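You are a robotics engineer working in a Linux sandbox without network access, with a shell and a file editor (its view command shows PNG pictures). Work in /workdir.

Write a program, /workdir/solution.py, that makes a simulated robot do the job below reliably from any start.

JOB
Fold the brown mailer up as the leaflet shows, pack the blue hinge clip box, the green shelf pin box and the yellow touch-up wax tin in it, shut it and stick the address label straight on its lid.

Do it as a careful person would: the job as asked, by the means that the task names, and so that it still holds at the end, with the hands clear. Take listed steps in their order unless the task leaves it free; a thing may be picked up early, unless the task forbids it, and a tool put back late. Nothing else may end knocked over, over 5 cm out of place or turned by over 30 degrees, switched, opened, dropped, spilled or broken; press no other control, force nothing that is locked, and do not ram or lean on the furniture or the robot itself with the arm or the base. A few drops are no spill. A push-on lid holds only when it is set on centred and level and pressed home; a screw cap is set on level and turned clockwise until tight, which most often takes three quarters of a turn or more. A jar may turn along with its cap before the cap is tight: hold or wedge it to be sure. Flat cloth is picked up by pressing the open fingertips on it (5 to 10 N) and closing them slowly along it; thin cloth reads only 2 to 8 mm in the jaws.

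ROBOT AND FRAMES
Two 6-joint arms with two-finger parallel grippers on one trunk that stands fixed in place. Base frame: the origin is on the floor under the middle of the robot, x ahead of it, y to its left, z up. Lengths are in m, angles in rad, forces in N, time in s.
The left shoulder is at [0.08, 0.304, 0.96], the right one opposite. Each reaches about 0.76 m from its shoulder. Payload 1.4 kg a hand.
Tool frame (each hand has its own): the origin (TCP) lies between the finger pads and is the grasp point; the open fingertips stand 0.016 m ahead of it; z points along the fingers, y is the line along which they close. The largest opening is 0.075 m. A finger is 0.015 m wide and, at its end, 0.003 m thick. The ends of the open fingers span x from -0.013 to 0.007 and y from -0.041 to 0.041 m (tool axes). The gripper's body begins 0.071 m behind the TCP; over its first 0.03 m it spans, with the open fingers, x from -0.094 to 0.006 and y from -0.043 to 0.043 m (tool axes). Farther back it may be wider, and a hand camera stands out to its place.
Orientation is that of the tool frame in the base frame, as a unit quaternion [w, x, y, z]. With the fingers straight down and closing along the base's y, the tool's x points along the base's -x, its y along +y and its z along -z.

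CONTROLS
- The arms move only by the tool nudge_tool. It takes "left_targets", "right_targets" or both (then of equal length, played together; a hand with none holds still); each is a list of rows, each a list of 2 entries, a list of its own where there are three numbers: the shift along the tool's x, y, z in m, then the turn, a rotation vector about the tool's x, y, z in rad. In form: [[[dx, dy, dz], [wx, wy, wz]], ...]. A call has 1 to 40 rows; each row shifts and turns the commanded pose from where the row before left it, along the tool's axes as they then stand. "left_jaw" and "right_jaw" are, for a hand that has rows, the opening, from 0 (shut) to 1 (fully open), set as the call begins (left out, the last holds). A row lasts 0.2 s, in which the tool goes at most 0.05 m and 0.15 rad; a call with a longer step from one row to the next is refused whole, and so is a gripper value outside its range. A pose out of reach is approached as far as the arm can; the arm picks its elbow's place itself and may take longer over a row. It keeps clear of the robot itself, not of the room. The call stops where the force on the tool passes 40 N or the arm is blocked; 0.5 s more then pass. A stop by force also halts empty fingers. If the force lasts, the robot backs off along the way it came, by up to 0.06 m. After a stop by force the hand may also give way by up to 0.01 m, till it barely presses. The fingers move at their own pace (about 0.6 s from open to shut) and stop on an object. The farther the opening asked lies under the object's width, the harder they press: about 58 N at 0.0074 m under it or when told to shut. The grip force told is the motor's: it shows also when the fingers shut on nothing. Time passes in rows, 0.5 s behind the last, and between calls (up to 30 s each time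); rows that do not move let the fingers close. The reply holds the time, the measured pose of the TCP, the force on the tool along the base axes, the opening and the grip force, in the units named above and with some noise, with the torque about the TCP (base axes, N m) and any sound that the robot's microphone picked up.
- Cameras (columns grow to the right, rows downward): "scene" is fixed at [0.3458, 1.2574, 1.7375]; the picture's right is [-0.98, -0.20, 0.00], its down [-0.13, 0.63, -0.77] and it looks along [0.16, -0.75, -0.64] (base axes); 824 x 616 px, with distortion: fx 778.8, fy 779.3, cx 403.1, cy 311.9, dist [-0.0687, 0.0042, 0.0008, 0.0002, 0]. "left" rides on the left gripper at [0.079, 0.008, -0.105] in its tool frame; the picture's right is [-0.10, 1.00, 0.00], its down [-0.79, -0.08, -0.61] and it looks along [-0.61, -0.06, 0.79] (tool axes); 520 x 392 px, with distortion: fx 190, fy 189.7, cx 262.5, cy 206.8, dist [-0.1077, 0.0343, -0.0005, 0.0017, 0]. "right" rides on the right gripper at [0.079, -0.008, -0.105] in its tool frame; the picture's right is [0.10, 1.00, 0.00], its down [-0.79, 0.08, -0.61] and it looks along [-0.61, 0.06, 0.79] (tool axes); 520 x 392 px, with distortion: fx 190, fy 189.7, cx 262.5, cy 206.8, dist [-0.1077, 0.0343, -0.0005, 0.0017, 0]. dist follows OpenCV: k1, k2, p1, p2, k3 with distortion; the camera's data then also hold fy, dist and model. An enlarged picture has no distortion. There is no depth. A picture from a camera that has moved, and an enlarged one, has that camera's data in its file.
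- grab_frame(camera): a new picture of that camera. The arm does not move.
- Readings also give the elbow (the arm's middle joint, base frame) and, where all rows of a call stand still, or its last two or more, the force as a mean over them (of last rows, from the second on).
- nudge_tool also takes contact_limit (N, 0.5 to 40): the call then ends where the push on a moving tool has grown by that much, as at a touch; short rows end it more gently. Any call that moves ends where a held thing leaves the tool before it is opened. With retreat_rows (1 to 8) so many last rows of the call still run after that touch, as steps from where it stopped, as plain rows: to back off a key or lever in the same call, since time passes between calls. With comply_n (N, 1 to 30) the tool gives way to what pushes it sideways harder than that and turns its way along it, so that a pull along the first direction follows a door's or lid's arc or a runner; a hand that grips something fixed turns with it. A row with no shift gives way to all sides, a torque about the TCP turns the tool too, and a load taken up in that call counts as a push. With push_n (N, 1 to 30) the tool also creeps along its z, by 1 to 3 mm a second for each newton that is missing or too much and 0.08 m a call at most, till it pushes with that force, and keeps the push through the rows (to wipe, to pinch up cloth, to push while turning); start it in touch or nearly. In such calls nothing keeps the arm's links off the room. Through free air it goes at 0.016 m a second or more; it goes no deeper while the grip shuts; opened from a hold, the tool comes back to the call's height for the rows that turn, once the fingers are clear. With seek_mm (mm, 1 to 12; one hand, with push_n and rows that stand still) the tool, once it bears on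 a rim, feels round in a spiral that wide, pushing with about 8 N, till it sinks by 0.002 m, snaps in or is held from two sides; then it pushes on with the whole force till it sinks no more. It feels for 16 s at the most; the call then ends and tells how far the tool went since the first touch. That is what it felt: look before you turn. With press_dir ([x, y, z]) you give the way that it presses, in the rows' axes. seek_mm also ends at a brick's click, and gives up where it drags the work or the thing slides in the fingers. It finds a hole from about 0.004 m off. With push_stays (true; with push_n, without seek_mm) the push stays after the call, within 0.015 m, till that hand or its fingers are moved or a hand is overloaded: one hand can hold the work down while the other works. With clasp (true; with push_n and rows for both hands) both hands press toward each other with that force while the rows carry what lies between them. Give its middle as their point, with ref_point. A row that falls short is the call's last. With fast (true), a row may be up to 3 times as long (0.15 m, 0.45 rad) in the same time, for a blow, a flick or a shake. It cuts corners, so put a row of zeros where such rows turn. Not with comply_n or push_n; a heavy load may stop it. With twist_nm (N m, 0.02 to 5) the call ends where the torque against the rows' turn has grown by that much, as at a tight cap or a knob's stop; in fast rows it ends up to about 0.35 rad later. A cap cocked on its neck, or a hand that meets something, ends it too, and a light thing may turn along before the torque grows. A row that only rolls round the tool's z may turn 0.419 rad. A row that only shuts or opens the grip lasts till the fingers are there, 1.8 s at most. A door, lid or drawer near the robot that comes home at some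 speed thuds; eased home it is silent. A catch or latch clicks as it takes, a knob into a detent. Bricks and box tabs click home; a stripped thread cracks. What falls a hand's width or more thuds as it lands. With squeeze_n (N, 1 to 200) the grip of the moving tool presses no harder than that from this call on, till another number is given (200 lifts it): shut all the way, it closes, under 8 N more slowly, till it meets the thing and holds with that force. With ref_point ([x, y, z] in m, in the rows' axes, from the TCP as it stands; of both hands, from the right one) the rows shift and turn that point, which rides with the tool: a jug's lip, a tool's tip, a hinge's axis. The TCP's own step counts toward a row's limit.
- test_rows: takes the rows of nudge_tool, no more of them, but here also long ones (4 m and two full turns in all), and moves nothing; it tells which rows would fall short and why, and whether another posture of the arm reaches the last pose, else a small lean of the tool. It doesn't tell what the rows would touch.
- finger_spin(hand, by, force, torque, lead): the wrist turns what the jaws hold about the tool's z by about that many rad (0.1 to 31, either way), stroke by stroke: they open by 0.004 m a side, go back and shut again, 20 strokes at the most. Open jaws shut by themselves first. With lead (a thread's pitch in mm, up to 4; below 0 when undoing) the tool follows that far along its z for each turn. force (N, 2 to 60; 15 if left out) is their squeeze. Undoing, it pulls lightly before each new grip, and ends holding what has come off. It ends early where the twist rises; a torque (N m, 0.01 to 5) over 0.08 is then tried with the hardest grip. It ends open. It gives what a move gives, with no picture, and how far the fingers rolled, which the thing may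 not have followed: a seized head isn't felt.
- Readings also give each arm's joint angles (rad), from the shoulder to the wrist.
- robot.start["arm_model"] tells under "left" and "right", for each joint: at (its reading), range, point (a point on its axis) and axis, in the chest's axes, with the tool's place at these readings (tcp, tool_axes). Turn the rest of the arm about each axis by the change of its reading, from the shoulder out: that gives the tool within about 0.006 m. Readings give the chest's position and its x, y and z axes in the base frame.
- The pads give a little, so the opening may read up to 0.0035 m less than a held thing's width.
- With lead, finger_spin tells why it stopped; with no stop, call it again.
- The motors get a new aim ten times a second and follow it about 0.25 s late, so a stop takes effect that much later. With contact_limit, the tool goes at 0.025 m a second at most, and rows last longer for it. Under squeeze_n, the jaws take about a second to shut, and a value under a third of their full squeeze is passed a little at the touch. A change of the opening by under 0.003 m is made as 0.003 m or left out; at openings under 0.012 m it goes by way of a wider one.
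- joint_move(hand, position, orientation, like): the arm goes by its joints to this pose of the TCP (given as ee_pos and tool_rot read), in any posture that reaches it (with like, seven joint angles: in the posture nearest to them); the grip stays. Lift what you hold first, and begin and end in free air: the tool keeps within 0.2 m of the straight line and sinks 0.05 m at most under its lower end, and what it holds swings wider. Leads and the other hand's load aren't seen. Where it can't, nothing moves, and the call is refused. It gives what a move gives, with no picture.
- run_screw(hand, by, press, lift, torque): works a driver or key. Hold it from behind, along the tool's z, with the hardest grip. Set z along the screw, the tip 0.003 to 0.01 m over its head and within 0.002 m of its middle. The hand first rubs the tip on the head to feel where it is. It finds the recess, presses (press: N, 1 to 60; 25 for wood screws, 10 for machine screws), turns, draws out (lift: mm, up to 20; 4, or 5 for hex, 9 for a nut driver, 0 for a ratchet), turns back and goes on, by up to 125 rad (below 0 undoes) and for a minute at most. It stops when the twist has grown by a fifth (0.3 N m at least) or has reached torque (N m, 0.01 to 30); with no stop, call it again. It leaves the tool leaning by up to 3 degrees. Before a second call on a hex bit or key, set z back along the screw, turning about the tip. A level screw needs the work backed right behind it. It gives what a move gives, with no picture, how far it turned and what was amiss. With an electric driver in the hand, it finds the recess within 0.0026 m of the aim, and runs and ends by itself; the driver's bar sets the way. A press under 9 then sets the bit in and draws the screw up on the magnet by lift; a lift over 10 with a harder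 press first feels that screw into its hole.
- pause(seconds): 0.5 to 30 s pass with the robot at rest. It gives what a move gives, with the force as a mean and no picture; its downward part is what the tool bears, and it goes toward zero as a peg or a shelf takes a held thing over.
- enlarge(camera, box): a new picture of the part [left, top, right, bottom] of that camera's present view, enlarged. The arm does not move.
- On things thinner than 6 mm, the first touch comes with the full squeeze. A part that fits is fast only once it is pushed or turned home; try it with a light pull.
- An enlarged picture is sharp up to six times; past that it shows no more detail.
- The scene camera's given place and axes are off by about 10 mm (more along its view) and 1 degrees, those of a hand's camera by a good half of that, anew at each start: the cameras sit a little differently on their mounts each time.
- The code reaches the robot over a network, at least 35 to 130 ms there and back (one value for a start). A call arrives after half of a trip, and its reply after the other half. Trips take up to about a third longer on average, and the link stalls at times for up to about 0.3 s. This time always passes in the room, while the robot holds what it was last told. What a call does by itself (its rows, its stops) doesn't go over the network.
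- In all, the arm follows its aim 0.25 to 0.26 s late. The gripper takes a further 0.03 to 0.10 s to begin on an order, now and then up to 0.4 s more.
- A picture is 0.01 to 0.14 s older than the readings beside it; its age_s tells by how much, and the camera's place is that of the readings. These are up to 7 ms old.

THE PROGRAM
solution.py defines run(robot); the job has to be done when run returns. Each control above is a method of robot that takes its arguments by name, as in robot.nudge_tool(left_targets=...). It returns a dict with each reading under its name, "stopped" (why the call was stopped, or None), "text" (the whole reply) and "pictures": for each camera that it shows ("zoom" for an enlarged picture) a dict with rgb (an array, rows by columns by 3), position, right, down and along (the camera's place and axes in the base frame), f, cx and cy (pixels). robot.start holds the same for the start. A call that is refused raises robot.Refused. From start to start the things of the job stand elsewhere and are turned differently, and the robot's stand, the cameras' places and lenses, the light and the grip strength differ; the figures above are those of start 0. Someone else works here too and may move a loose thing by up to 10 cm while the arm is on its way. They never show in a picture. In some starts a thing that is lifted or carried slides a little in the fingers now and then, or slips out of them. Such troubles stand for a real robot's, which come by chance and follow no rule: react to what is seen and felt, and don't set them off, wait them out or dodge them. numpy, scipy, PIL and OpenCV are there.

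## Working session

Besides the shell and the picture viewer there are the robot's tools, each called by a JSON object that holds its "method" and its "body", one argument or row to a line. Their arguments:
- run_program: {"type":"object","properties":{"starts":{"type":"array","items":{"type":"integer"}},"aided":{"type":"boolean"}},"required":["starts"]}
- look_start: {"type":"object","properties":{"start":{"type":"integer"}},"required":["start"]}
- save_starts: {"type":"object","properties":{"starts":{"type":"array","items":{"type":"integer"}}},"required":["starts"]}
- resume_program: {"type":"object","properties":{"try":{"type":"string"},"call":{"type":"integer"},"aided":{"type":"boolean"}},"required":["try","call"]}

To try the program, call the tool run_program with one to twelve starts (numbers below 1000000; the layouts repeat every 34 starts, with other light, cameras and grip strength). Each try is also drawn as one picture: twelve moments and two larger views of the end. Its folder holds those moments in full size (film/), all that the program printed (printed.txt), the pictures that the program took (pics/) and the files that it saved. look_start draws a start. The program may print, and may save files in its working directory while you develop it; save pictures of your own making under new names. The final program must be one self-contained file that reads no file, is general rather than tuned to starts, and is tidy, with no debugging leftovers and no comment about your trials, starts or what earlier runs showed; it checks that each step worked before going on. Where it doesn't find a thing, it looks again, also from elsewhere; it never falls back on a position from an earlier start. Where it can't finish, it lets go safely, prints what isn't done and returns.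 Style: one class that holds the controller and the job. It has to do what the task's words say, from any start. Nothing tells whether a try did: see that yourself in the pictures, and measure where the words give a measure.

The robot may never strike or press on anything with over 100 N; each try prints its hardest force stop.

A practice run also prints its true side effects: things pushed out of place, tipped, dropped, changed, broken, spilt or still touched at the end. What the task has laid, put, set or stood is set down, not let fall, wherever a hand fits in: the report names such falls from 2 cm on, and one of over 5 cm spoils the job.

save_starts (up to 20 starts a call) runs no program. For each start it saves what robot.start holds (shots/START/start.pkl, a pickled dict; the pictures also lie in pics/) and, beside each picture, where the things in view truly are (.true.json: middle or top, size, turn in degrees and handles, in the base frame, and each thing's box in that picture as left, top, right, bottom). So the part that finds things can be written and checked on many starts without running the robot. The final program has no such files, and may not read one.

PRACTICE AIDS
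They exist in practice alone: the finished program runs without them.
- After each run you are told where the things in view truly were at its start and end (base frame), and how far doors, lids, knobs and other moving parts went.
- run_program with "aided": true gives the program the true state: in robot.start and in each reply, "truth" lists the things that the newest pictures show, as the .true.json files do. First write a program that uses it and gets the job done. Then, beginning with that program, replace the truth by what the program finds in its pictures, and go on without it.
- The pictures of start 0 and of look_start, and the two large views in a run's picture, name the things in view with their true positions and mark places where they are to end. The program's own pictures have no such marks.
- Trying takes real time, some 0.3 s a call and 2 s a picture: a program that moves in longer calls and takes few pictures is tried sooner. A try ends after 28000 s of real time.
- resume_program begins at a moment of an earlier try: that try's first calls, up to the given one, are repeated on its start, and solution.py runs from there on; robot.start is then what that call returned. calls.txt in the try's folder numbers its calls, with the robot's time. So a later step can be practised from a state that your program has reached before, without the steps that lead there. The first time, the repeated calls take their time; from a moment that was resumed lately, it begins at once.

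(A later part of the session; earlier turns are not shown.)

```bash
cd /workdir && ls && wc -l src/* && cat mk && cat src/a_base.py src/b_mailer.py
```

```text
__pycache__
dv.py
dv2.py
dv3.py
e1.py
e2.py
e3.py
geo.py
last
lay.py
lay2.py
lib.py
mk
mont.py
old
pics
runs
shots
solution.py
src
start0
t1.py
t2.py
t3.py
t4.py
t5.py
t6.py
v
vis.py
  140 src/a_base.py
  116 src/b_mailer.py
  174 src/c_vision.py
  262 src/d_control.py
   80 src/e_fold.py
   62 src/z_dev.py
  834 total
#!/usr/bin/env python3
# ./mk exp.py [RUNNUMBER CHECKPOINT]
import sys,glob,pickle,base64,zlib,py_compile
src=''.join(open(f).read() for f in sorted(glob.glob('/workdir/src/[a-x]_*.py')))+open('/workdir/src/z_dev.py').read()
ck=None
if len(sys.argv)>2:
    d=glob.glob(f'/workdir/runs/{int(sys.argv[2]):03d}_*')[0]; f=glob.glob(f'{d}/**/ck_{sys.argv[3]}.pkl',recursive=True)[0]; b=open(f,'rb').read()
    ck=base64.b64encode(zlib.compress(b)).decode(); print('resume',d.split('/')[-1],'call',pickle.loads(b)['n'])
open('/workdir/solution.py','w').write(src+f'CK={ck!r}\n'+open(sys.argv[1]).read()); py_compile.compile('/workdir/solution.py',doraise=True)
"""Folds a roll-end mailer from its flat blank, packs three things in it, shuts it and labels it.

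The box frame lies on the bench under the middle of the mailer's base: X to the right seen from the front wall,
Y toward the lid, Z up. Lengths are in m, forces in N, fold angles and headings in degrees.
"""
from types import SimpleNamespace

import cv2
import numpy as np
from scipy.optimize import least_squares
from scipy.spatial.transform import Rotation

HANDS = ('left', 'right')
SIDE = {'left': -1, 'right': 1}
OTHER = {'left': 'right', 'right': 'left'}
BENCH = 0.74
CARD = 0.003
TIP = np.array([-0.001, 0, 0.016])
JOINTS = [0, 1, 3, 4, 5, 6]
STIFFNESS = np.array([80, 80, 80, 10, 10, 10.0])
FLEX = np.array([3.3, 0.4, 1.8, 6, 5.5, 6]) * 1e-3
FRICTION_LAG = np.array([4, 13, 7, 6, 7, 7]) * 1e-3
STRAIGHTEST = 0.7
UP = np.array([0, 0, 1.0])


# ---------------------------------------------------------------- poses

def unit(v):
    v = np.asarray(v, float)
    return v / np.linalg.norm(v)


def cos_sin(deg):
    return np.cos(np.radians(deg)), np.sin(np.radians(deg))


def rexp(w):
    return cv2.Rodrigues(np.asarray(w, float).reshape(3, 1))[0]


def rlog(R):
    return Rotation.from_matrix(R).as_rotvec()


def turn_z(deg):
    return rexp([0, 0, np.radians(deg)])


def pose(R=np.eye(3), p=(0, 0, 0)):
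    M = np.eye(4)
    M[:3, :3], M[:3, 3] = R, p
    return M


def on_bench(x, y, heading):
    return pose(turn_z(heading), [x, y, BENCH])


def heading_of(M):
    return np.degrees(np.arctan2(M[1, 0], M[0, 0]))


def wrap(deg, period=360):
    return (deg + period / 2) % period - period / 2


def inverse(M):
    return pose(M[:3, :3].T, -M[:3, :3].T @ M[:3, 3])


def apply(M, points):
    return np.asarray(points, float) @ M[:3, :3].T + M[:3, 3]


def nearest_rotation(A):
    U, _, V = np.linalg.svd(A)
    return U @ V


def axes(z, x):
    """The rotation with this z axis whose x axis is nearest to x."""
    z = unit(z)
    x = unit(np.asarray(x, float) - z * np.dot(x, z))
    return np.column_stack([x, np.cross(z, x), z])


def lean(toward, tilt):
    """A direction that points down and leans by tilt toward the given heading."""
    (ca, sa), (ct, st) = cos_sin(toward), cos_sin(tilt)
    return np.array([st * ca, st * sa, -ct])


def tip_at(p, R, point=TIP):
    return pose(R, np.asarray(p, float) - R @ point)


def between(A, B, s):
    R = A[:3, :3] @ rexp(s * rlog(A[:3, :3].T @ B[:3, :3]))
    return tip_at((1 - s) * apply(A, TIP) + s * apply(B, TIP), R)


def gap(A, B):
    """How far the fingertip goes and the tool turns from one pose to the other."""
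    return np.linalg.norm(apply(A, TIP) - apply(B, TIP)), np.linalg.norm(rlog(A[:3, :3].T @ B[:3, :3]))


# ---------------------------------------------------------------- arm model

def arm_model(data, chest):
    return SimpleNamespace(
        at=np.array(data['at'])[JOINTS], limits=np.array(data['range'])[JOINTS],
        points=np.array(data['point'])[JOINTS] + chest, axes=np.array([unit(data['axis'][j]) for j in JOINTS]),
        tool=pose(nearest_rotation(np.array(data['tool_axes']).T), np.array(data['tcp']) + chest))


def forward(model, q):
    """The tool's pose, its Jacobian and the joints' places."""
    G, places, directions = np.eye(4), np.zeros((6, 3)), np.zeros((6, 3))
    for i in range(6):
        places[i], directions[i] = G[:3, :3] @ model.points[i] + G[:3, 3], G[:3, :3] @ model.axes[i]
        R = rexp(model.axes[i] * (q[i] - model.at[i]))
        G = G @ pose(R, model.points[i] - R @ model.points[i])
    M = G @ model.tool
    return M, np.vstack([np.cross(directions, M[:3, 3] - places).T, directions.T]), places


def solve_joints(model, M, q, margin=0.0):
    """Joint angles near q for the pose M, and the error that is left."""
    for _ in range(40):
        F, J, _ = forward(model, q)
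        e = np.r_[M[:3, 3] - F[:3, 3], 0.2 * rlog(M[:3, :3] @ F[:3, :3].T)]
        if np.abs(e).max() < 1e-4:
            break
        J[3:] *= 0.2
        d = np.linalg.solve(J.T @ J + 1e-4 * np.eye(6), J.T @ e)
        q = np.clip(q + d * min(1, 0.5 / np.abs(d).max()), model.limits[:, 0] + margin, model.limits[:, 1] - margin)
    return q, np.linalg.norm(e)


# ---------------------------------------------------------------- the mailer

WALL_Y, EAR_X, OUTER_X, TOP_X, INNER_X, RIM_X = 0.0555, 0.0947, 0.0982, 0.1574, 0.1642, 0.221
LID_Y, WING_X, TUCK_Y = 0.1145, 0.087, 0.222
WALL_HEIGHT = 0.061


def mirrored(outline):
    return [(-x, y) for x, y in outline][::-1]


def rounded(cx, cy, r, first, last, n):
    return [(cx + r * np.cos(a), cy + r * np.sin(a)) for a in np.radians(np.linspace(first, last, n))]


def cut_panels():
    """Each panel's parent, a point on its crease, the crease's axis and its outline in the flat blank."""
    def both(half):
        return half + mirrored(half)
    table = {
        'base': (None, None, None, both([(OUTER_X, -WALL_Y), (OUTER_X, WALL_Y)])),
        'front wall': ('base', (0, -WALL_Y), (-1, 0),
                       both(rounded(0, -0.114, 0.0105, 70, 0, 3) + [(EAR_X, -0.114), (EAR_X, -WALL_Y)])),
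        'back wall': ('base', (0, WALL_Y), (1, 0), both([(EAR_X, WALL_Y), (EAR_X, LID_Y)])),
        'lid': ('back wall', (0, LID_Y), (1, 0), both([(WING_X, LID_Y), (WING_X, TUCK_Y)])),
        'tuck flap': ('lid', (0, TUCK_Y), (1, 0), both([(0.0825, TUCK_Y)] + rounded(0.0585, 0.252, 0.024, 0, 90, 5)))}
    ear = [(EAR_X, 0.0587), (0.147, 0.0587), (0.147, 0.097), (0.124, 0.111), (EAR_X, 0.1125)]
    wing = [(WING_X, 0.117), (0.1, 0.121), (0.115, 0.133), (0.128, 0.149), (0.137, 0.162), (0.137, 0.198),
            (WING_X, 0.216)]
    for hand, s in SIDE.items():
        for name, parent, x, outline in (
                ('front ear', 'front wall', EAR_X, [(x, -y) for x, y in ear][::-1]),
                ('back ear', 'back wall', EAR_X, ear),
                ('outer wall', 'base', OUTER_X, [(OUTER_X, -0.057), (TOP_X, -0.057), (TOP_X, 0.057), (OUTER_X, 0.057)]),
                ('wall top', f'{hand} outer wall', TOP_X,
                 [(TOP_X, -0.055), (INNER_X, -0.055), (INNER_X, 0.055), (TOP_X, 0.055)]),
                ('inner wall', f'{hand} wall top', INNER_X,
                 [(INNER_X, -0.0535), (RIM_X, -0.05), (RIM_X, 0.05), (INNER_X, 0.0535)]),
                ('wing', 'lid', WING_X, wing)):
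            table[f'{hand} {name}'] = (parent, (s * x, 0), (0, -s), outline if s > 0 else mirrored(outline))
    return {name: SimpleNamespace(parent=row[0], point=row[1], axis=row[2], outline=row[3])
            for name, row in table.items()}


PANELS = cut_panels()
NAMES = list(PANELS)
CUT, CREASE, SLOT, SLIT, FOLD = range(5)


def carried_by(name):
    return [] if name == 'base' else carried_by(PANELS[name].parent) + [name]


def panel_frames(angles):
    """Where each panel's part of the flat blank lies in the box frame at these fold angles."""
    frames = {'base': np.eye(4)}
    for name in NAMES[1:]:
        panel = PANELS[name]
        R, p = rexp(np.radians(angles.get(name, 0)) * np.array([*panel.axis, 0])), np.array([*panel.point, CARD / 2])
        frames[name] = frames[panel.parent] @ pose(R, p - R @ p)
    return frames


def rim_pieces(step=0.012):
    """The panels' rims in short pieces: each one's panel, ends, kind and the panel beyond it."""
    rows = []

    def add(panel, a, b, kind, beyond=-1):
        n = max(1, round(np.linalg.norm(np.subtract(b, a)) / step))
        points = np.linspace(a, b, n + 1)
        rows.extend((panel, *points[i], *points[i + 1], kind, beyond) for i in range(n))

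    def on_crease(panel, ends):
        return all(abs((x - panel.point[0]) * panel.axis[1] - (y - panel.point[1]) * panel.axis[0]) < 1e-5
                   for x, y in ends)

    for k, (name, panel) in enumerate(PANELS.items()):
        for ends in zip(panel.outline, panel.outline[1:] + panel.outline[:1]):
            children = [j for j, p in enumerate(PANELS.values()) if p.parent == name and on_crease(p, ends)]
            if panel.parent and on_crease(panel, ends):
                add(k, *ends, CREASE, NAMES.index(panel.parent))
            elif children:
                add(k, *ends, CREASE, children[0])
            elif np.linalg.norm(np.subtract(*ends)) > 0.004:
                add(k, *ends, SLIT if all(abs(x) < 0.158 and 0.056 < abs(y) < 0.059 for x, y in ends) else CUT)
    for sx in (1, -1):
        for sy in (1, -1):
            slot = [(sx * x, sy * y) for x, y in ((0.089, 0.0175), (0.089, 0.041), (0.094, 0.041), (0.094, 0.0175))]
            slot = slot[::sx * sy]
            for ends in zip(slot, slot[1:] + slot[:1]):
                add(0, *ends, SLOT)
    rows = np.array(rows)
    a, b = rows[:, 1:3], rows[:, 3:5]
    along = (b - a) / np.linalg.norm(b - a, axis=1)[:, None]
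    return SimpleNamespace(panel=rows[:, 0].astype(int), a=a, b=b, outward=np.c_[along[:, 1], -along[:, 0]],
                           kind=rows[:, 5].astype(int), beyond=rows[:, 6].astype(int))


RIMS = rim_pieces()
HULLS = [cv2.convexHull(np.float32(p.outline))[:, 0].astype(float) for p in PANELS.values()]
CARRIES = {hinge: np.array([hinge in carried_by(n) for n in NAMES]) for hinge in NAMES[1:]}


def behind_card(points, eye, frames):
    """Which points lie behind a panel, seen from the eye."""
    hidden = np.zeros(len(points), bool)
    for frame, hull in zip(frames, HULLS):
        p, e = (apply(inverse(frame), x) - UP * CARD / 2 for x in (points, eye))
        k = np.nonzero((p[:, 2] * e[2] < 0) & (np.abs(p[:, 2]) > 0.002))[0]
        x = p[k, :2] + (e[:2] - p[k, :2]) * (p[k, 2] / (p[k, 2] - e[2]))[:, None]
        d = np.roll(hull, -1, 0) - hull
        d /= np.linalg.norm(d, axis=1)[:, None]
        hidden[k] |= (d[:, 0] * (x[:, None, 1] - hull[:, 1]) - d[:, 1] * (x[:, None, 0] - hull[:, 0]) > -0.001).all(1)
    return hidden
```

```bash
cd /workdir && cat src/d_control.py src/e_fold.py src/z_dev.py e2.py
```

```text
class Unfinished(Exception):
    """A step could not be done."""


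class MailerJob:
    """The two arms' controller and the job that it does."""

    def __init__(self, robot):
        self.robot, self.reading = robot, robot.start
        self.arms = {}
        for hand in HANDS:
            model = arm_model(robot.start['arm_model'][hand], np.array(robot.start['chest position']))
            self.arms[hand] = SimpleNamespace(model=model, offset=np.zeros(6), mount=np.eye(4), jaw=1.0)
            self.adopt(hand)
        self.scene_error = np.eye(4)
        self.box, self.angles = None, {}
        self.sightings, self.survey = [], []

    # ------------------------------------------------------------ moving

    def call(self, control, **arguments):
        reply = getattr(self.robot, control)(**arguments)
        if 'left_ee_pos' in reply:
            self.reading = reply
        return reply

    def read_joints(self, hand):
        return np.array(self.reading[f'{hand}_joint angles'])[JOINTS]

    def read_pose(self, hand):
        w, x, y, z = self.reading[f'{hand}_tool_rot']
        return pose(Rotation.from_quat([x, y, z, w]).as_matrix(), self.reading[f'{hand}_ee_pos'])

    def correction(self, hand, q, offset):
        """What turns a pose reckoned from the motors into the true one."""
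        model = self.arms[hand].model
        return forward(model, q + offset)[0] @ inverse(forward(model, q)[0])

    def torques(self, hand):
        """The joints' outside load, from how far they stand off their command."""
        arm, q = self.arms[hand], self.read_joints(hand)
        return STIFFNESS * (solve_joints(arm.model, arm.sent, q)[0] - q - arm.lag)

    def true_pose(self, hand):
        offset = self.arms[hand].offset - FLEX * self.torques(hand)
        return self.correction(hand, self.read_joints(hand), offset) @ self.read_pose(hand)

    def felt(self, hand):
        """The force with which the fingertip pushes."""
        M, J, _ = forward(self.arms[hand].model, self.read_joints(hand))
        J = J[:3] + np.cross(J[3:].T, M[:3, :3] @ TIP).T
        trust = 1 / (STIFFNESS * FRICTION_LAG)
        return np.linalg.lstsq(J.T * trust[:, None], trust * self.torques(hand), rcond=None)[0]

    def adopt(self, hand):
        """Takes the hand's present pose as its aim, as the robot does after a stop."""
        arm = self.arms[hand]
        arm.sent, arm.lag, arm.force, arm.adrift = self.read_pose(hand), np.zeros(6), np.zeros(3), True
        arm.aim, arm.q = self.true_pose(hand), self.read_joints(hand) + arm.offset

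    def command_for(self, hand, aim, force):
        """The pose to ask for so that the soft, sticky joints bring the fingertip to the aim and push with the force."""
        arm = self.arms[hand]
        q, _ = solve_joints(arm.model, aim, arm.q)
        arm.lag = np.clip(arm.lag + 4 * (q - arm.q), -FRICTION_LAG, FRICTION_LAG)
        arm.q, arm.aim, arm.force = q, aim, force
        torque = forward(arm.model, q)[1].T @ np.r_[force, np.cross(aim[:3, :3] @ TIP, force)]
        asked = q - arm.offset + torque * (1 / STIFFNESS + FLEX) + arm.lag
        return forward(arm.model, np.clip(asked, arm.model.limits[:, 0] + 0.01, arm.model.limits[:, 1] - 0.01))[0]

    def go(self, paths, speed=0.22, jaws=None, still=0, **options):
        """Plays a path of poses, or of poses with forces, for each hand named. Tells whether it ran to its end."""
        jaws, steps = jaws or {}, {}
        for hand in {**paths, **jaws}:
            arm, path = self.arms[hand], paths.get(hand, [])
            steps[hand] = [(arm.aim, arm.force)] + [(w, np.zeros(3)) if isinstance(w, np.ndarray) else w for w in path]
        legs = max(2, *map(len, steps.values()))
        steps = {hand: s + s[-1:] * (legs - len(s)) for hand, s in steps.items()}
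        commands = {hand: [self.arms[hand].sent] for hand in steps}
        for i in range(legs - 1):
            need = max(max(far / speed, turn / 0.68, np.linalg.norm(s[i + 1][1] - s[i][1]) / 20)
                       for s in steps.values() for far, turn in [gap(s[i][0], s[i + 1][0])])
            count = max(1, int(np.ceil(need / 0.2 - 1e-6)))
            for u in np.arange(1, count + 1) / count:
                wanted = {hand: self.command_for(hand, between(s[i][0], s[i + 1][0], u),
                                                 (1 - u) * s[i][1] + u * s[i + 1][1]) for hand, s in steps.items()}
                parts = max(int(max((far + 0.016 * turn) / 0.049, turn / 0.148)) + 1
                            for hand in steps for far, turn in [gap(commands[hand][-1], wanted[hand])])
                for hand, c in commands.items():
                    c += [between(c[-1], wanted[hand], (k + 1) / parts) for k in range(parts)]
        return self.send({hand: c + c[-1:] * still for hand, c in commands.items()}, jaws, options)

    def send(self, commands, jaws, options):
        for first in range(0, len(next(iter(commands.values()))) - 1, 40):
            arguments = dict(options)
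            for hand, c in commands.items():
                c = c[first:first + 41]
                shifts = [inverse(a) @ b for a, b in zip(c, c[1:])]
                arguments[f'{hand}_targets'] = [[d[:3, 3].tolist(), rlog(d[:3, :3]).tolist()] for d in shifts]
                self.arms[hand].sent = c[-1]
                if hand in jaws and first == 0:
                    arguments[f'{hand}_jaw'] = self.arms[hand].jaw = float(np.clip(jaws[hand], 0, 1))
            reply = self.call('nudge_tool', **arguments)
            short = [hand for hand in commands if reply['stopped'] or f'{hand} hand out of reach' in reply['text']]
            if short:
                for hand in commands:
                    if hand in short:
                        self.adopt(hand)
                    elif first + 41 < len(commands[hand]):
                        sent = self.arms[hand].sent
                        self.adopt(hand)
                        self.arms[hand].sent = sent
                return False
        return True

    def anchor(self, hand):
        """In free air: gives the robot an absolute aim again after a stop has left it in doubt."""
        arm = self.arms[hand]
        if arm.adrift:
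            x, y, z, w = Rotation.from_matrix(arm.sent[:3, :3]).as_quat().tolist()
            self.call('joint_move', hand=hand, position=arm.sent[:3, 3].tolist(), orientation=[w, x, y, z])
            arm.adrift = False

    def wait(self, seconds):
        self.call('pause', seconds=float(seconds))

    def within_reach(self, hand, aim):
        """The aim, leant away from the shoulder about its fingertip as far as the arm's length asks for."""
        model, tip = self.arms[hand].model, apply(aim, TIP)
        across = np.cross(unit((tip - model.points[0]) * [1, 1, 0]), UP)
        q = model.at
        for _ in range(12):
            q, error = solve_joints(model, aim, np.where(np.arange(6) == 2, np.maximum(q, 0.7), q))
            lack = 0.52 * (np.cos(q[2] / 2) - np.cos(STRAIGHTEST / 2)) + error
            if lack < 0.001:
                break
            aim = tip_at(tip, rexp(across * min(lack / 0.25, 0.15)) @ aim[:3, :3])
        return aim

    def settle(self, hands, most=10, rounds=3, close=0.002, along=(1, 1, 1)):
        """Takes up the load that keeps the fingertips off their aims. Tells how far off they still are."""
        for left in range(rounds, -1, -1):
            off = {hand: (apply(self.arms[hand].aim, TIP) - apply(self.true_pose(hand), TIP)) * along for hand in hands}
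            worst = max(map(np.linalg.norm, off.values()))
            if worst < close or not left:
                return worst
            paths = {}
            for hand in hands:
                arm = self.arms[hand]
                M, J, _ = forward(arm.model, arm.q)
                J = J[:3] + np.cross(J[3:].T, M[:3, :3] @ TIP).T
                more = np.linalg.solve(J * (1 / STIFFNESS + FLEX) @ J.T, off[hand]) * along
                paths[hand] = [(arm.aim, np.clip(arm.force + more, np.minimum(arm.force, -most), np.maximum(arm.force, most)))]
            self.go(paths, still=1)

    # ------------------------------------------------------------ seeing

    def view_of(self, camera, picture):
        view = make_view(picture)
        view.camera = camera
        if camera in HANDS:
            view.q, view.sag = self.read_joints(camera), FLEX * self.torques(camera) * self.arms[camera].force.any()
        return self.corrected(view)

    def corrected(self, view):
        if view.camera in HANDS:
            arm = self.arms[view.camera]
            view.pose = view.prior = self.correction(view.camera, view.q, arm.offset - view.sag) @ view.told @ arm.mount
        else:
            view.pose = view.prior = self.scene_error @ view.told
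        return view

    def look(self, camera):
        return self.view_of(camera, self.call('grab_frame', camera=camera)['pictures'][camera])

    def track(self, free=None, slack=(0.006, 0.05), cameras=HANDS):
        """Brings the box's pose and the free creases' angles up to date from new pictures."""
        fit = fit_mailer([self.look(c) for c in cameras], self.box, self.angles, free, slack)
        if fit.score > 0.42:
            self.box, self.angles = fit.box, fit.angles
        return fit

    def note_sighting(self, view, slack):
        """Measures where a hand's camera stands to the flat blank."""
        fit = fit_mailer([view], self.box, {}, box_slack=(1e-5, 1e-5), camera_slack=slack)
        if fit.score < 0.5:
            fit = locate_blank(view)
            view.prior = self.box @ inverse(fit.box) @ fit.poses[0]
            if gap(view.prior, view.told)[1] > 0.3:
                return
        else:
            view.prior = fit.poses[0]
        fit = fit_mailer([view], self.box, {}, box_slack=(1e-5, 1e-5), camera_slack=(0.05, 0.2), widths=(3, 2, 1.5, 1.5))
        if fit.score > 0.48 and fit.count > 60:
            lever = apply(view.pose, [0, 0, 0.15]) - view.pose[:3, 3]
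            swing = np.block([[np.eye(3), np.cross(np.eye(3), lever).T * -1], [np.zeros((3, 3)), np.eye(3)]])
            doubt = fit.covariance[3:, 3:] + swing @ np.diag(np.repeat([0.0007, 0.002], 3) ** 2) @ swing.T
            self.sightings.append(SimpleNamespace(hand=view.camera, q=view.q, told=view.told, box=self.box, pose=view.pose,
                                                  weight=np.linalg.inv(np.linalg.cholesky(doubt))))

    def solve_calibration(self):
        """Finds the joints' offsets, the cameras' mounting errors and the blank's pose that explain the sightings."""
        spread = np.r_[np.tile([0.01, 0.015, 0.02, 0.04, 0.04, 0.04, 0.006, 0.006, 0.008, 0.012, 0.012, 0.012], 2),
                       0.1, 0.1, 0.5]

        def unpack(x):
            hands = {hand: (p[:6], pose(rexp(p[9:]), p[6:9])) for hand, p in zip(HANDS, x[:24].reshape(2, 12))}
            return hands, pose(rexp(UP * x[26]) @ self.box[:3, :3], self.box[:3, 3] + [*x[24:26], 0])

        def misfits(x):
            hands, box = unpack(x)
            out = []
            for s in self.sightings:
                offset, mount = hands[s.hand]
                camera = s.box @ inverse(box) @ self.correction(s.hand, s.q, offset) @ s.told @ mount
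                out.append(s.weight @ np.r_[camera[:3, 3] - s.pose[:3, 3], rlog(camera[:3, :3] @ s.pose[:3, :3].T)])
            return np.array(out)

        x = np.zeros(27)
        while self.sightings:
            x = least_squares(lambda x: np.r_[misfits(x).ravel(), x / spread], x, x_scale=spread, loss='soft_l1',
                              f_scale=2, max_nfev=15, ftol=1e-4).x
            errors = np.linalg.norm(misfits(x), axis=1)
            if errors.max() < 7:
                break
            del self.sightings[errors.argmax()]
        hands, self.box = unpack(x)
        for hand, arm in self.arms.items():
            arm.q = arm.q - arm.offset + hands[hand][0]
            arm.offset, arm.mount = hands[hand]
            arm.aim = forward(arm.model, arm.q)[0]
        self.misfit = errors

    def find_blank(self, views):
        fits = [locate_blank(view) for view in views]
        support = [sum((g.score - 0.3) * g.count for g in fits if np.less(gap(f.box, g.box), (0.07, 0.2)).all())
                   + 0.1 * f.score * f.count for f in fits]
        best = fits[int(np.argmax(support))]
        return best.box if best.score > 0.48 and best.count > 100 else None

    def survey_pose(self, hand, middle, toward, tilt, roll, x, out, height):
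        s = -SIDE[hand]
        R = axes(lean(-s * toward, tilt), turn_z(s * roll) @ [-1, 0, 0])
        return tip_at([x, middle + s * out, BENCH + height], R)

    def calibrate(self):
        self.box = self.find_blank([self.view_of(c, p) for c, p in self.robot.start['pictures'].items()])
        x, middle = 0.41, np.clip(self.box[1, 3], -0.05, 0.1)
        for hand in HANDS:
            self.anchor(hand)
        stations = ((0, 10, 0, 0.03, 0.22, 0.22), (0, 0, -70, -0.03, 0.18, 0.15), (90, 35, -60, 0, 0.1, 0.12),
                    (90, 42, 0, 0.02, 0.08, 0.12), (0, 5, 25, 0.0, 0.12, 0.13), (20, 35, 0, 0.1, 0.11, 0.2),
                    (0, 10, -25, 0.03, 0.3, 0.2))
        for i, (toward, tilt, roll, dx, out, height) in enumerate(stations):
            self.go({hand: [self.survey_pose(hand, middle, toward, tilt, roll, x + dx, out, height)] for hand in HANDS},
                    still=2)
            for hand in HANDS:
                view = self.look(hand)
                self.survey.append(view)
                self.note_sighting(view, (0.015, 0.06) if i < 2 else (0.008, 0.03))
            self.solve_calibration()

    # ------------------------------------------------------------ sliding the mailer

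    def upright(self, hand, p, force=(0, 0, 0)):
        return self.within_reach(hand, tip_at(p, axes(-UP, [-1, 0, 0]))), np.array(force, float)

    def drag(self, points, goal, press=9):
        """Presses a fingertip of each hand on the given point of the card and moves both till the box is at the goal."""
        def at(hand, box, z, force=(0, 0, 0)):
            return self.upright(hand, apply(box, [*points[hand], z]), force)
        self.go({h: [at(h, self.box, 0.1), at(h, self.box, 0.015)] for h in HANDS}, jaws={h: 0 for h in HANDS})
        turn, shift = wrap(heading_of(goal) - heading_of(self.box)), goal[:3, 3] - self.box[:3, 3]
        stages = [pose(turn_z(turn * u) @ self.box[:3, :3], self.box[:3, 3] + shift * u) for u in np.linspace(0, 1, 6)]
        paths = {}
        for h in HANDS:
            pulls = [0.52 * press * unit(apply(b, [*points[h], 0]) - apply(a, [*points[h], 0]) + 1e-9)
                     for a, b in zip(stages, stages[1:])]
            paths[h] = [at(h, self.box, CARD, -UP * press), at(h, self.box, CARD, pulls[0] - UP * press)]
            paths[h] += [at(h, box, CARD, pull - UP * press) for box, pull in zip(stages[1:], pulls)]
        self.go(paths, speed=0.07, still=1)
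        self.settle(HANDS, 7, 2, 0.006, (1, 1, 0))
        self.box = goal
        for h in HANDS: self.log('dragged', h)
        self.go({h: [at(h, goal, CARD), at(h, goal, 0.02), at(h, goal, 0.13)] for h in HANDS}, still=1)

    # ------------------------------------------------------------ folding

    def spot(self, hand, out, y, z, toward=0, tilt=0, roll=0, force=(0, 0, 0)):
        """A fingertip's pose and force in the box frame, X counted toward the hand's own side.

        The fingers lean by tilt, inward at toward 0 and to the back at 90. Roll swings the camera outward.
        """
        flip = np.array([SIDE[hand], 1, 1])
        R = axes(lean(180 - toward, tilt) * flip, turn_z(roll) @ [0, -1, 0] * flip)
        return self.within_reach(hand, self.box @ tip_at(flip * [out, y, z], R)), self.box[:3, :3] @ (flip * force)

    def tip(self, hand):
        return apply(inverse(self.box) @ self.true_pose(hand), TIP) * [SIDE[hand], 1, 1]

    def pressing(self, hand, out, y, toward, tilt, roll=0, force=22):
        """The last of the way down to the card and the press that holds it on the bench."""
        z = CARD + 0.004 * cos_sin(tilt)[1]
        return [self.spot(hand, out, y, z + 0.012, toward, tilt, roll), self.spot(hand, out, y, z, toward, tilt, roll),
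                self.spot(hand, out, y, z, toward, tilt, roll, (0, 0, -force))]

    def raised(self, hand, height):
        """The hand's aim without its push, and the same that much higher."""
        aim = self.arms[hand].aim
        return [aim, pose(p=UP * height) @ aim]

    def lift_rim(self, hand, crease, rim, y, angle=55, push=4, follow=0, dwell=0):
        """Presses the fingertip against the rim of a flap that lies flat, and carries the flap up by friction."""
        self.go({hand: [self.spot(hand, rim + 0.009, y, 0, force=(0, 0, -2.5))]}, speed=0.05)
        z = min(self.tip(hand)[2], 0.001)
        self.go({hand: [self.spot(hand, rim + 0.002, y, z, force=f) for f in ((-3, 0, -2.5), (-push - 1, 0, -2))]},
                speed=0.03)
        self.log('rim', hand)
        radius = self.tip(hand)[0] - crease

        def arc(a, r=radius, n=1):
            c, s = cos_sin(a)
            return self.spot(hand, crease + r * c, y, z + r * s, 180, min(a / 2, follow), force=(-n * push, 0, n * c))
        self.go({hand: [arc(a) for a in range(5, angle + 1, 5)]}, speed=0.06, still=dwell)
        self.log('lifted', hand)
        return [arc(angle, radius + 0.015, 0)]

    def ear_grip(self, hand, wall, angle, depth=0.024):
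        """The pose in which the jaws stand astride the wall's ear with the wall raised by that angle."""
        flip, front = np.array([SIDE[hand], 1, 1]), wall == 'front wall'
        way = -1 if front else 1
        toward, tilt = (0, 48 - angle / 7.5) if front else (angle / 3, 48 + angle / 10)
        z = lean(180 - toward, tilt)
        c, s = cos_sin(angle)
        radial, inner = np.array([0, way * c, s]), np.array([0, -way * s, c])
        ear = unit(-z + radial * (z @ radial))
        y = np.cross(radial, ear)
        x = np.cross(y, z)
        tip = np.array([EAR_X, way * WALL_Y, CARD / 2]) + 0.026 * radial + depth * ear
        R = axes(z * flip, x * flip * np.sign(x @ radial) * -way)
        return self.within_reach(hand, self.box @ tip_at(tip * flip, R)), np.zeros(3)


import pickle,base64,zlib,time
np.set_printoptions(precision=4,suppress=True,linewidth=200)
def fm(v,n=0): return '['+' '.join(f'{x:.{n}f}' for x in v)+']'
SHORT=lambda k:''.join(w[0] for w in k.split()) if ' ' in k else k
REC=[]
class Dev(MailerJob):
    def __init__(s,robot,ck=None):
        s.n=0; s.truth={}; s.warned=None
        if ck is None: super().__init__(robot)
        else:
            s.__dict__.update(pickle.loads(zlib.decompress(base64.b64decode(ck)))); s.robot=robot
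        s.take(robot.start)
    def take(s,r):
        for t in r.get('truth',[]): s.truth[t['name'].replace('brown mailer ','')]=dict(t,n=s.n)
    def call(s,control,**a):
        try: r=super().call(control,**a)
        except s.robot.Refused as e:
            print('   REFUSED',s.n,control,str(e)[:200]); raise
        s.n+=1; s.take(r)
        REC.append(dict(n=s.n,control=control,**{h:dict(q=s.read_joints(h),qd=s.arms[h].q-s.arms[h].offset,lag=s.arms[h].lag.copy(),sent=s.arms[h].sent,F=s.arms[h].force,read=s.read_pose(h),f=s.reading[h+'_force']) for h in HANDS}))
        if control in('nudge_tool','joint_move','pause'):
            ex=[l for l in r['text'].split('\n') if l and not l.startswith(('t:','left_','right_','stops so far','chest','left joints','right joints'))]
            if ex: print('   !!',s.n,' | '.join(ex)[:260])
        for c,p in (r.get('pictures') or {}).items():
            cam=a.get('camera',c); cv2.imwrite(f'p{s.n:03d}_{cam}.png',p['rgb'][:,:,::-1])
            v=s.view_of(cam,p)
            pickle.dump(dict({k:x for k,x in p.items() if k!='rgb'},cam=cam,prior=v.prior,q=getattr(v,'q',None),truth=s.truth,n=s.n,box=s.box,angles=s.angles),open(f'p{s.n:03d}_{cam}.pkl','wb'))
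        return r
    def command_for(s,hand,aim,force):
        M=super().command_for(hand,aim,force); arm=s.arms[hand]; e=gap(forward(arm.model,arm.q)[0],aim)
        if (e[0]>0.002 or e[1]>0.02) and s.warned!=(s.n,hand): s.warned=(s.n,hand); print('   IK',s.n+1,hand,fm(e,3),fm(arm.q,2))
        return M
    def track(s,*a,**k):
        f=super().track(*a,**k); free=(a[0] if a else k.get('free')) or {}
        print(f"{s.n:3d} track {f.score:.2f} n{f.count:.0f}",' '.join(f'{SHORT(n)}:{f.angles.get(n,0):.0f}' for n in free),'|',s.state()); return f
    def checkpoint(s,name):
        d={k:v for k,v in s.__dict__.items() if k not in('robot','survey','sightings','views')}; d['survey']=[]; d['sightings']=[]
        d['reading']={k:v for k,v in s.reading.items() if k not in('pictures','truth')}
        pickle.dump(d,open(f'ck_{name}.pkl','wb')); print(f'== {name} call {s.n} t={s.reading["t"]:.0f}')
    def tbox(s):
        m=s.truth['brown mailer']; return on_bench(*m['centre'][:2],m['yaw'])
    def now(s,n): return s.truth[n]['now']
    def state(s):
        if 'brown mailer' not in s.truth: return ''
        m=s.truth['brown mailer']; D=inverse(s.box)@s.tbox()
        return ' '.join(f"{SHORT(k)}={t['now']:.0f}" for k,t in sorted(s.truth.items()) if 'now' in t and t['n']==s.n and abs(t['now'])>1.5)+f" dbox{fm([*D[:2,3]*1e3,heading_of(D)])}"+(f" tilt{m['tilt']}" if m['tilt'] else '')
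    def log(s,tag,h=None):
        o=''
        if h:
            arm=s.arms[h]; M=s.true_pose(h); tip=apply(inverse(s.box)@M,TIP); c=apply(inverse(s.box)@arm.aim,TIP)
            F=s.felt(h)
            o=f"{h[0]} tip{fm(tip*1e3)} err{fm((tip-c)*1e3)} F{fm(s.box[:3,:3].T@F)}"
        print(f"{s.n:3d} {tag} {o}",s.state())
    def shot(s,p=(0,0,0.04),half=0.16):
        c=s.scene_pic; d=apply(s.box,p)-c['position']; z=d@c['along']; u=c['cx']+c['f']*(d@c['right'])/z; v=c['cy']+c['f']*(d@c['down'])/z; k=half*c['f']/z
        u=np.clip(u,k*1.33,823-k*1.33); v=np.clip(v,k,615-k)
        return s.call('enlarge',camera='scene',box=[int(b) for b in (u-k*1.33,v-k,u+k*1.33,v+k)])
def make(robot):
    d=Dev(robot,CK)
    if CK is None: d.scene_pic={k:v for k,v in robot.start['pictures']['scene'].items() if k!='rgb'}
    return d
def run(robot):
    d=make(robot)
    d.drag({'left':(-0.14,-0.02),'right':(0.14,-0.02)},on_bench(0.40,0.0,-90)); d.track(slack=(0.02,0.1)); print(fm([*d.box[:2,3]*1e3,heading_of(d.box)])); d.checkpoint('slid')
    h,o='left','right'; S=d.spot; Y=0.08
    d.go({h:[S(h,0.156,Y,0.06)],o:[S(o,0.03,Y,0.06,10,40)]},jaws={h:0,o:0})
    d.go({h:[S(h,0.156,Y,0.012)],o:d.pressing(o,0.03,Y,10,40)},speed=0.1)
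    off=d.lift_rim(h,EAR_X,0.147,Y)
    G=lambda a,dep=0.024:d.ear_grip(h,'back wall',a,dep)
    g=G(0)[0]; sh=lambda x,z:pose(p=d.box[:3,:3]@[-x,0,z])@g
    d.go({h:off+[sh(0.06,0.03)],o:d.raised(o,0.03)+[S(o,-0.02,0.0,0.03,70,45)]})
    d.go({h:[sh(0.048,0)],o:d.pressing(o,-0.02,0.0,70,45)},jaws={h:0.3},speed=0.1); d.log('ready',h); d.checkpoint('under')
    d.go({h:[g]},speed=0.06); d.log('in',h)
    d.go({},jaws={h:0.06},still=4); d.log('shut',h); print(d.reading['left_gripper_width']); d.shot()
    for a0,a in ((0,30),(30,50),(50,70),(70,90)):
        d.go({h:[G(b) for b in range(a0+10,a+1,10)]},speed=0.06); d.log(f'a{a}',h)
        if a in(50,90): d.shot()
```

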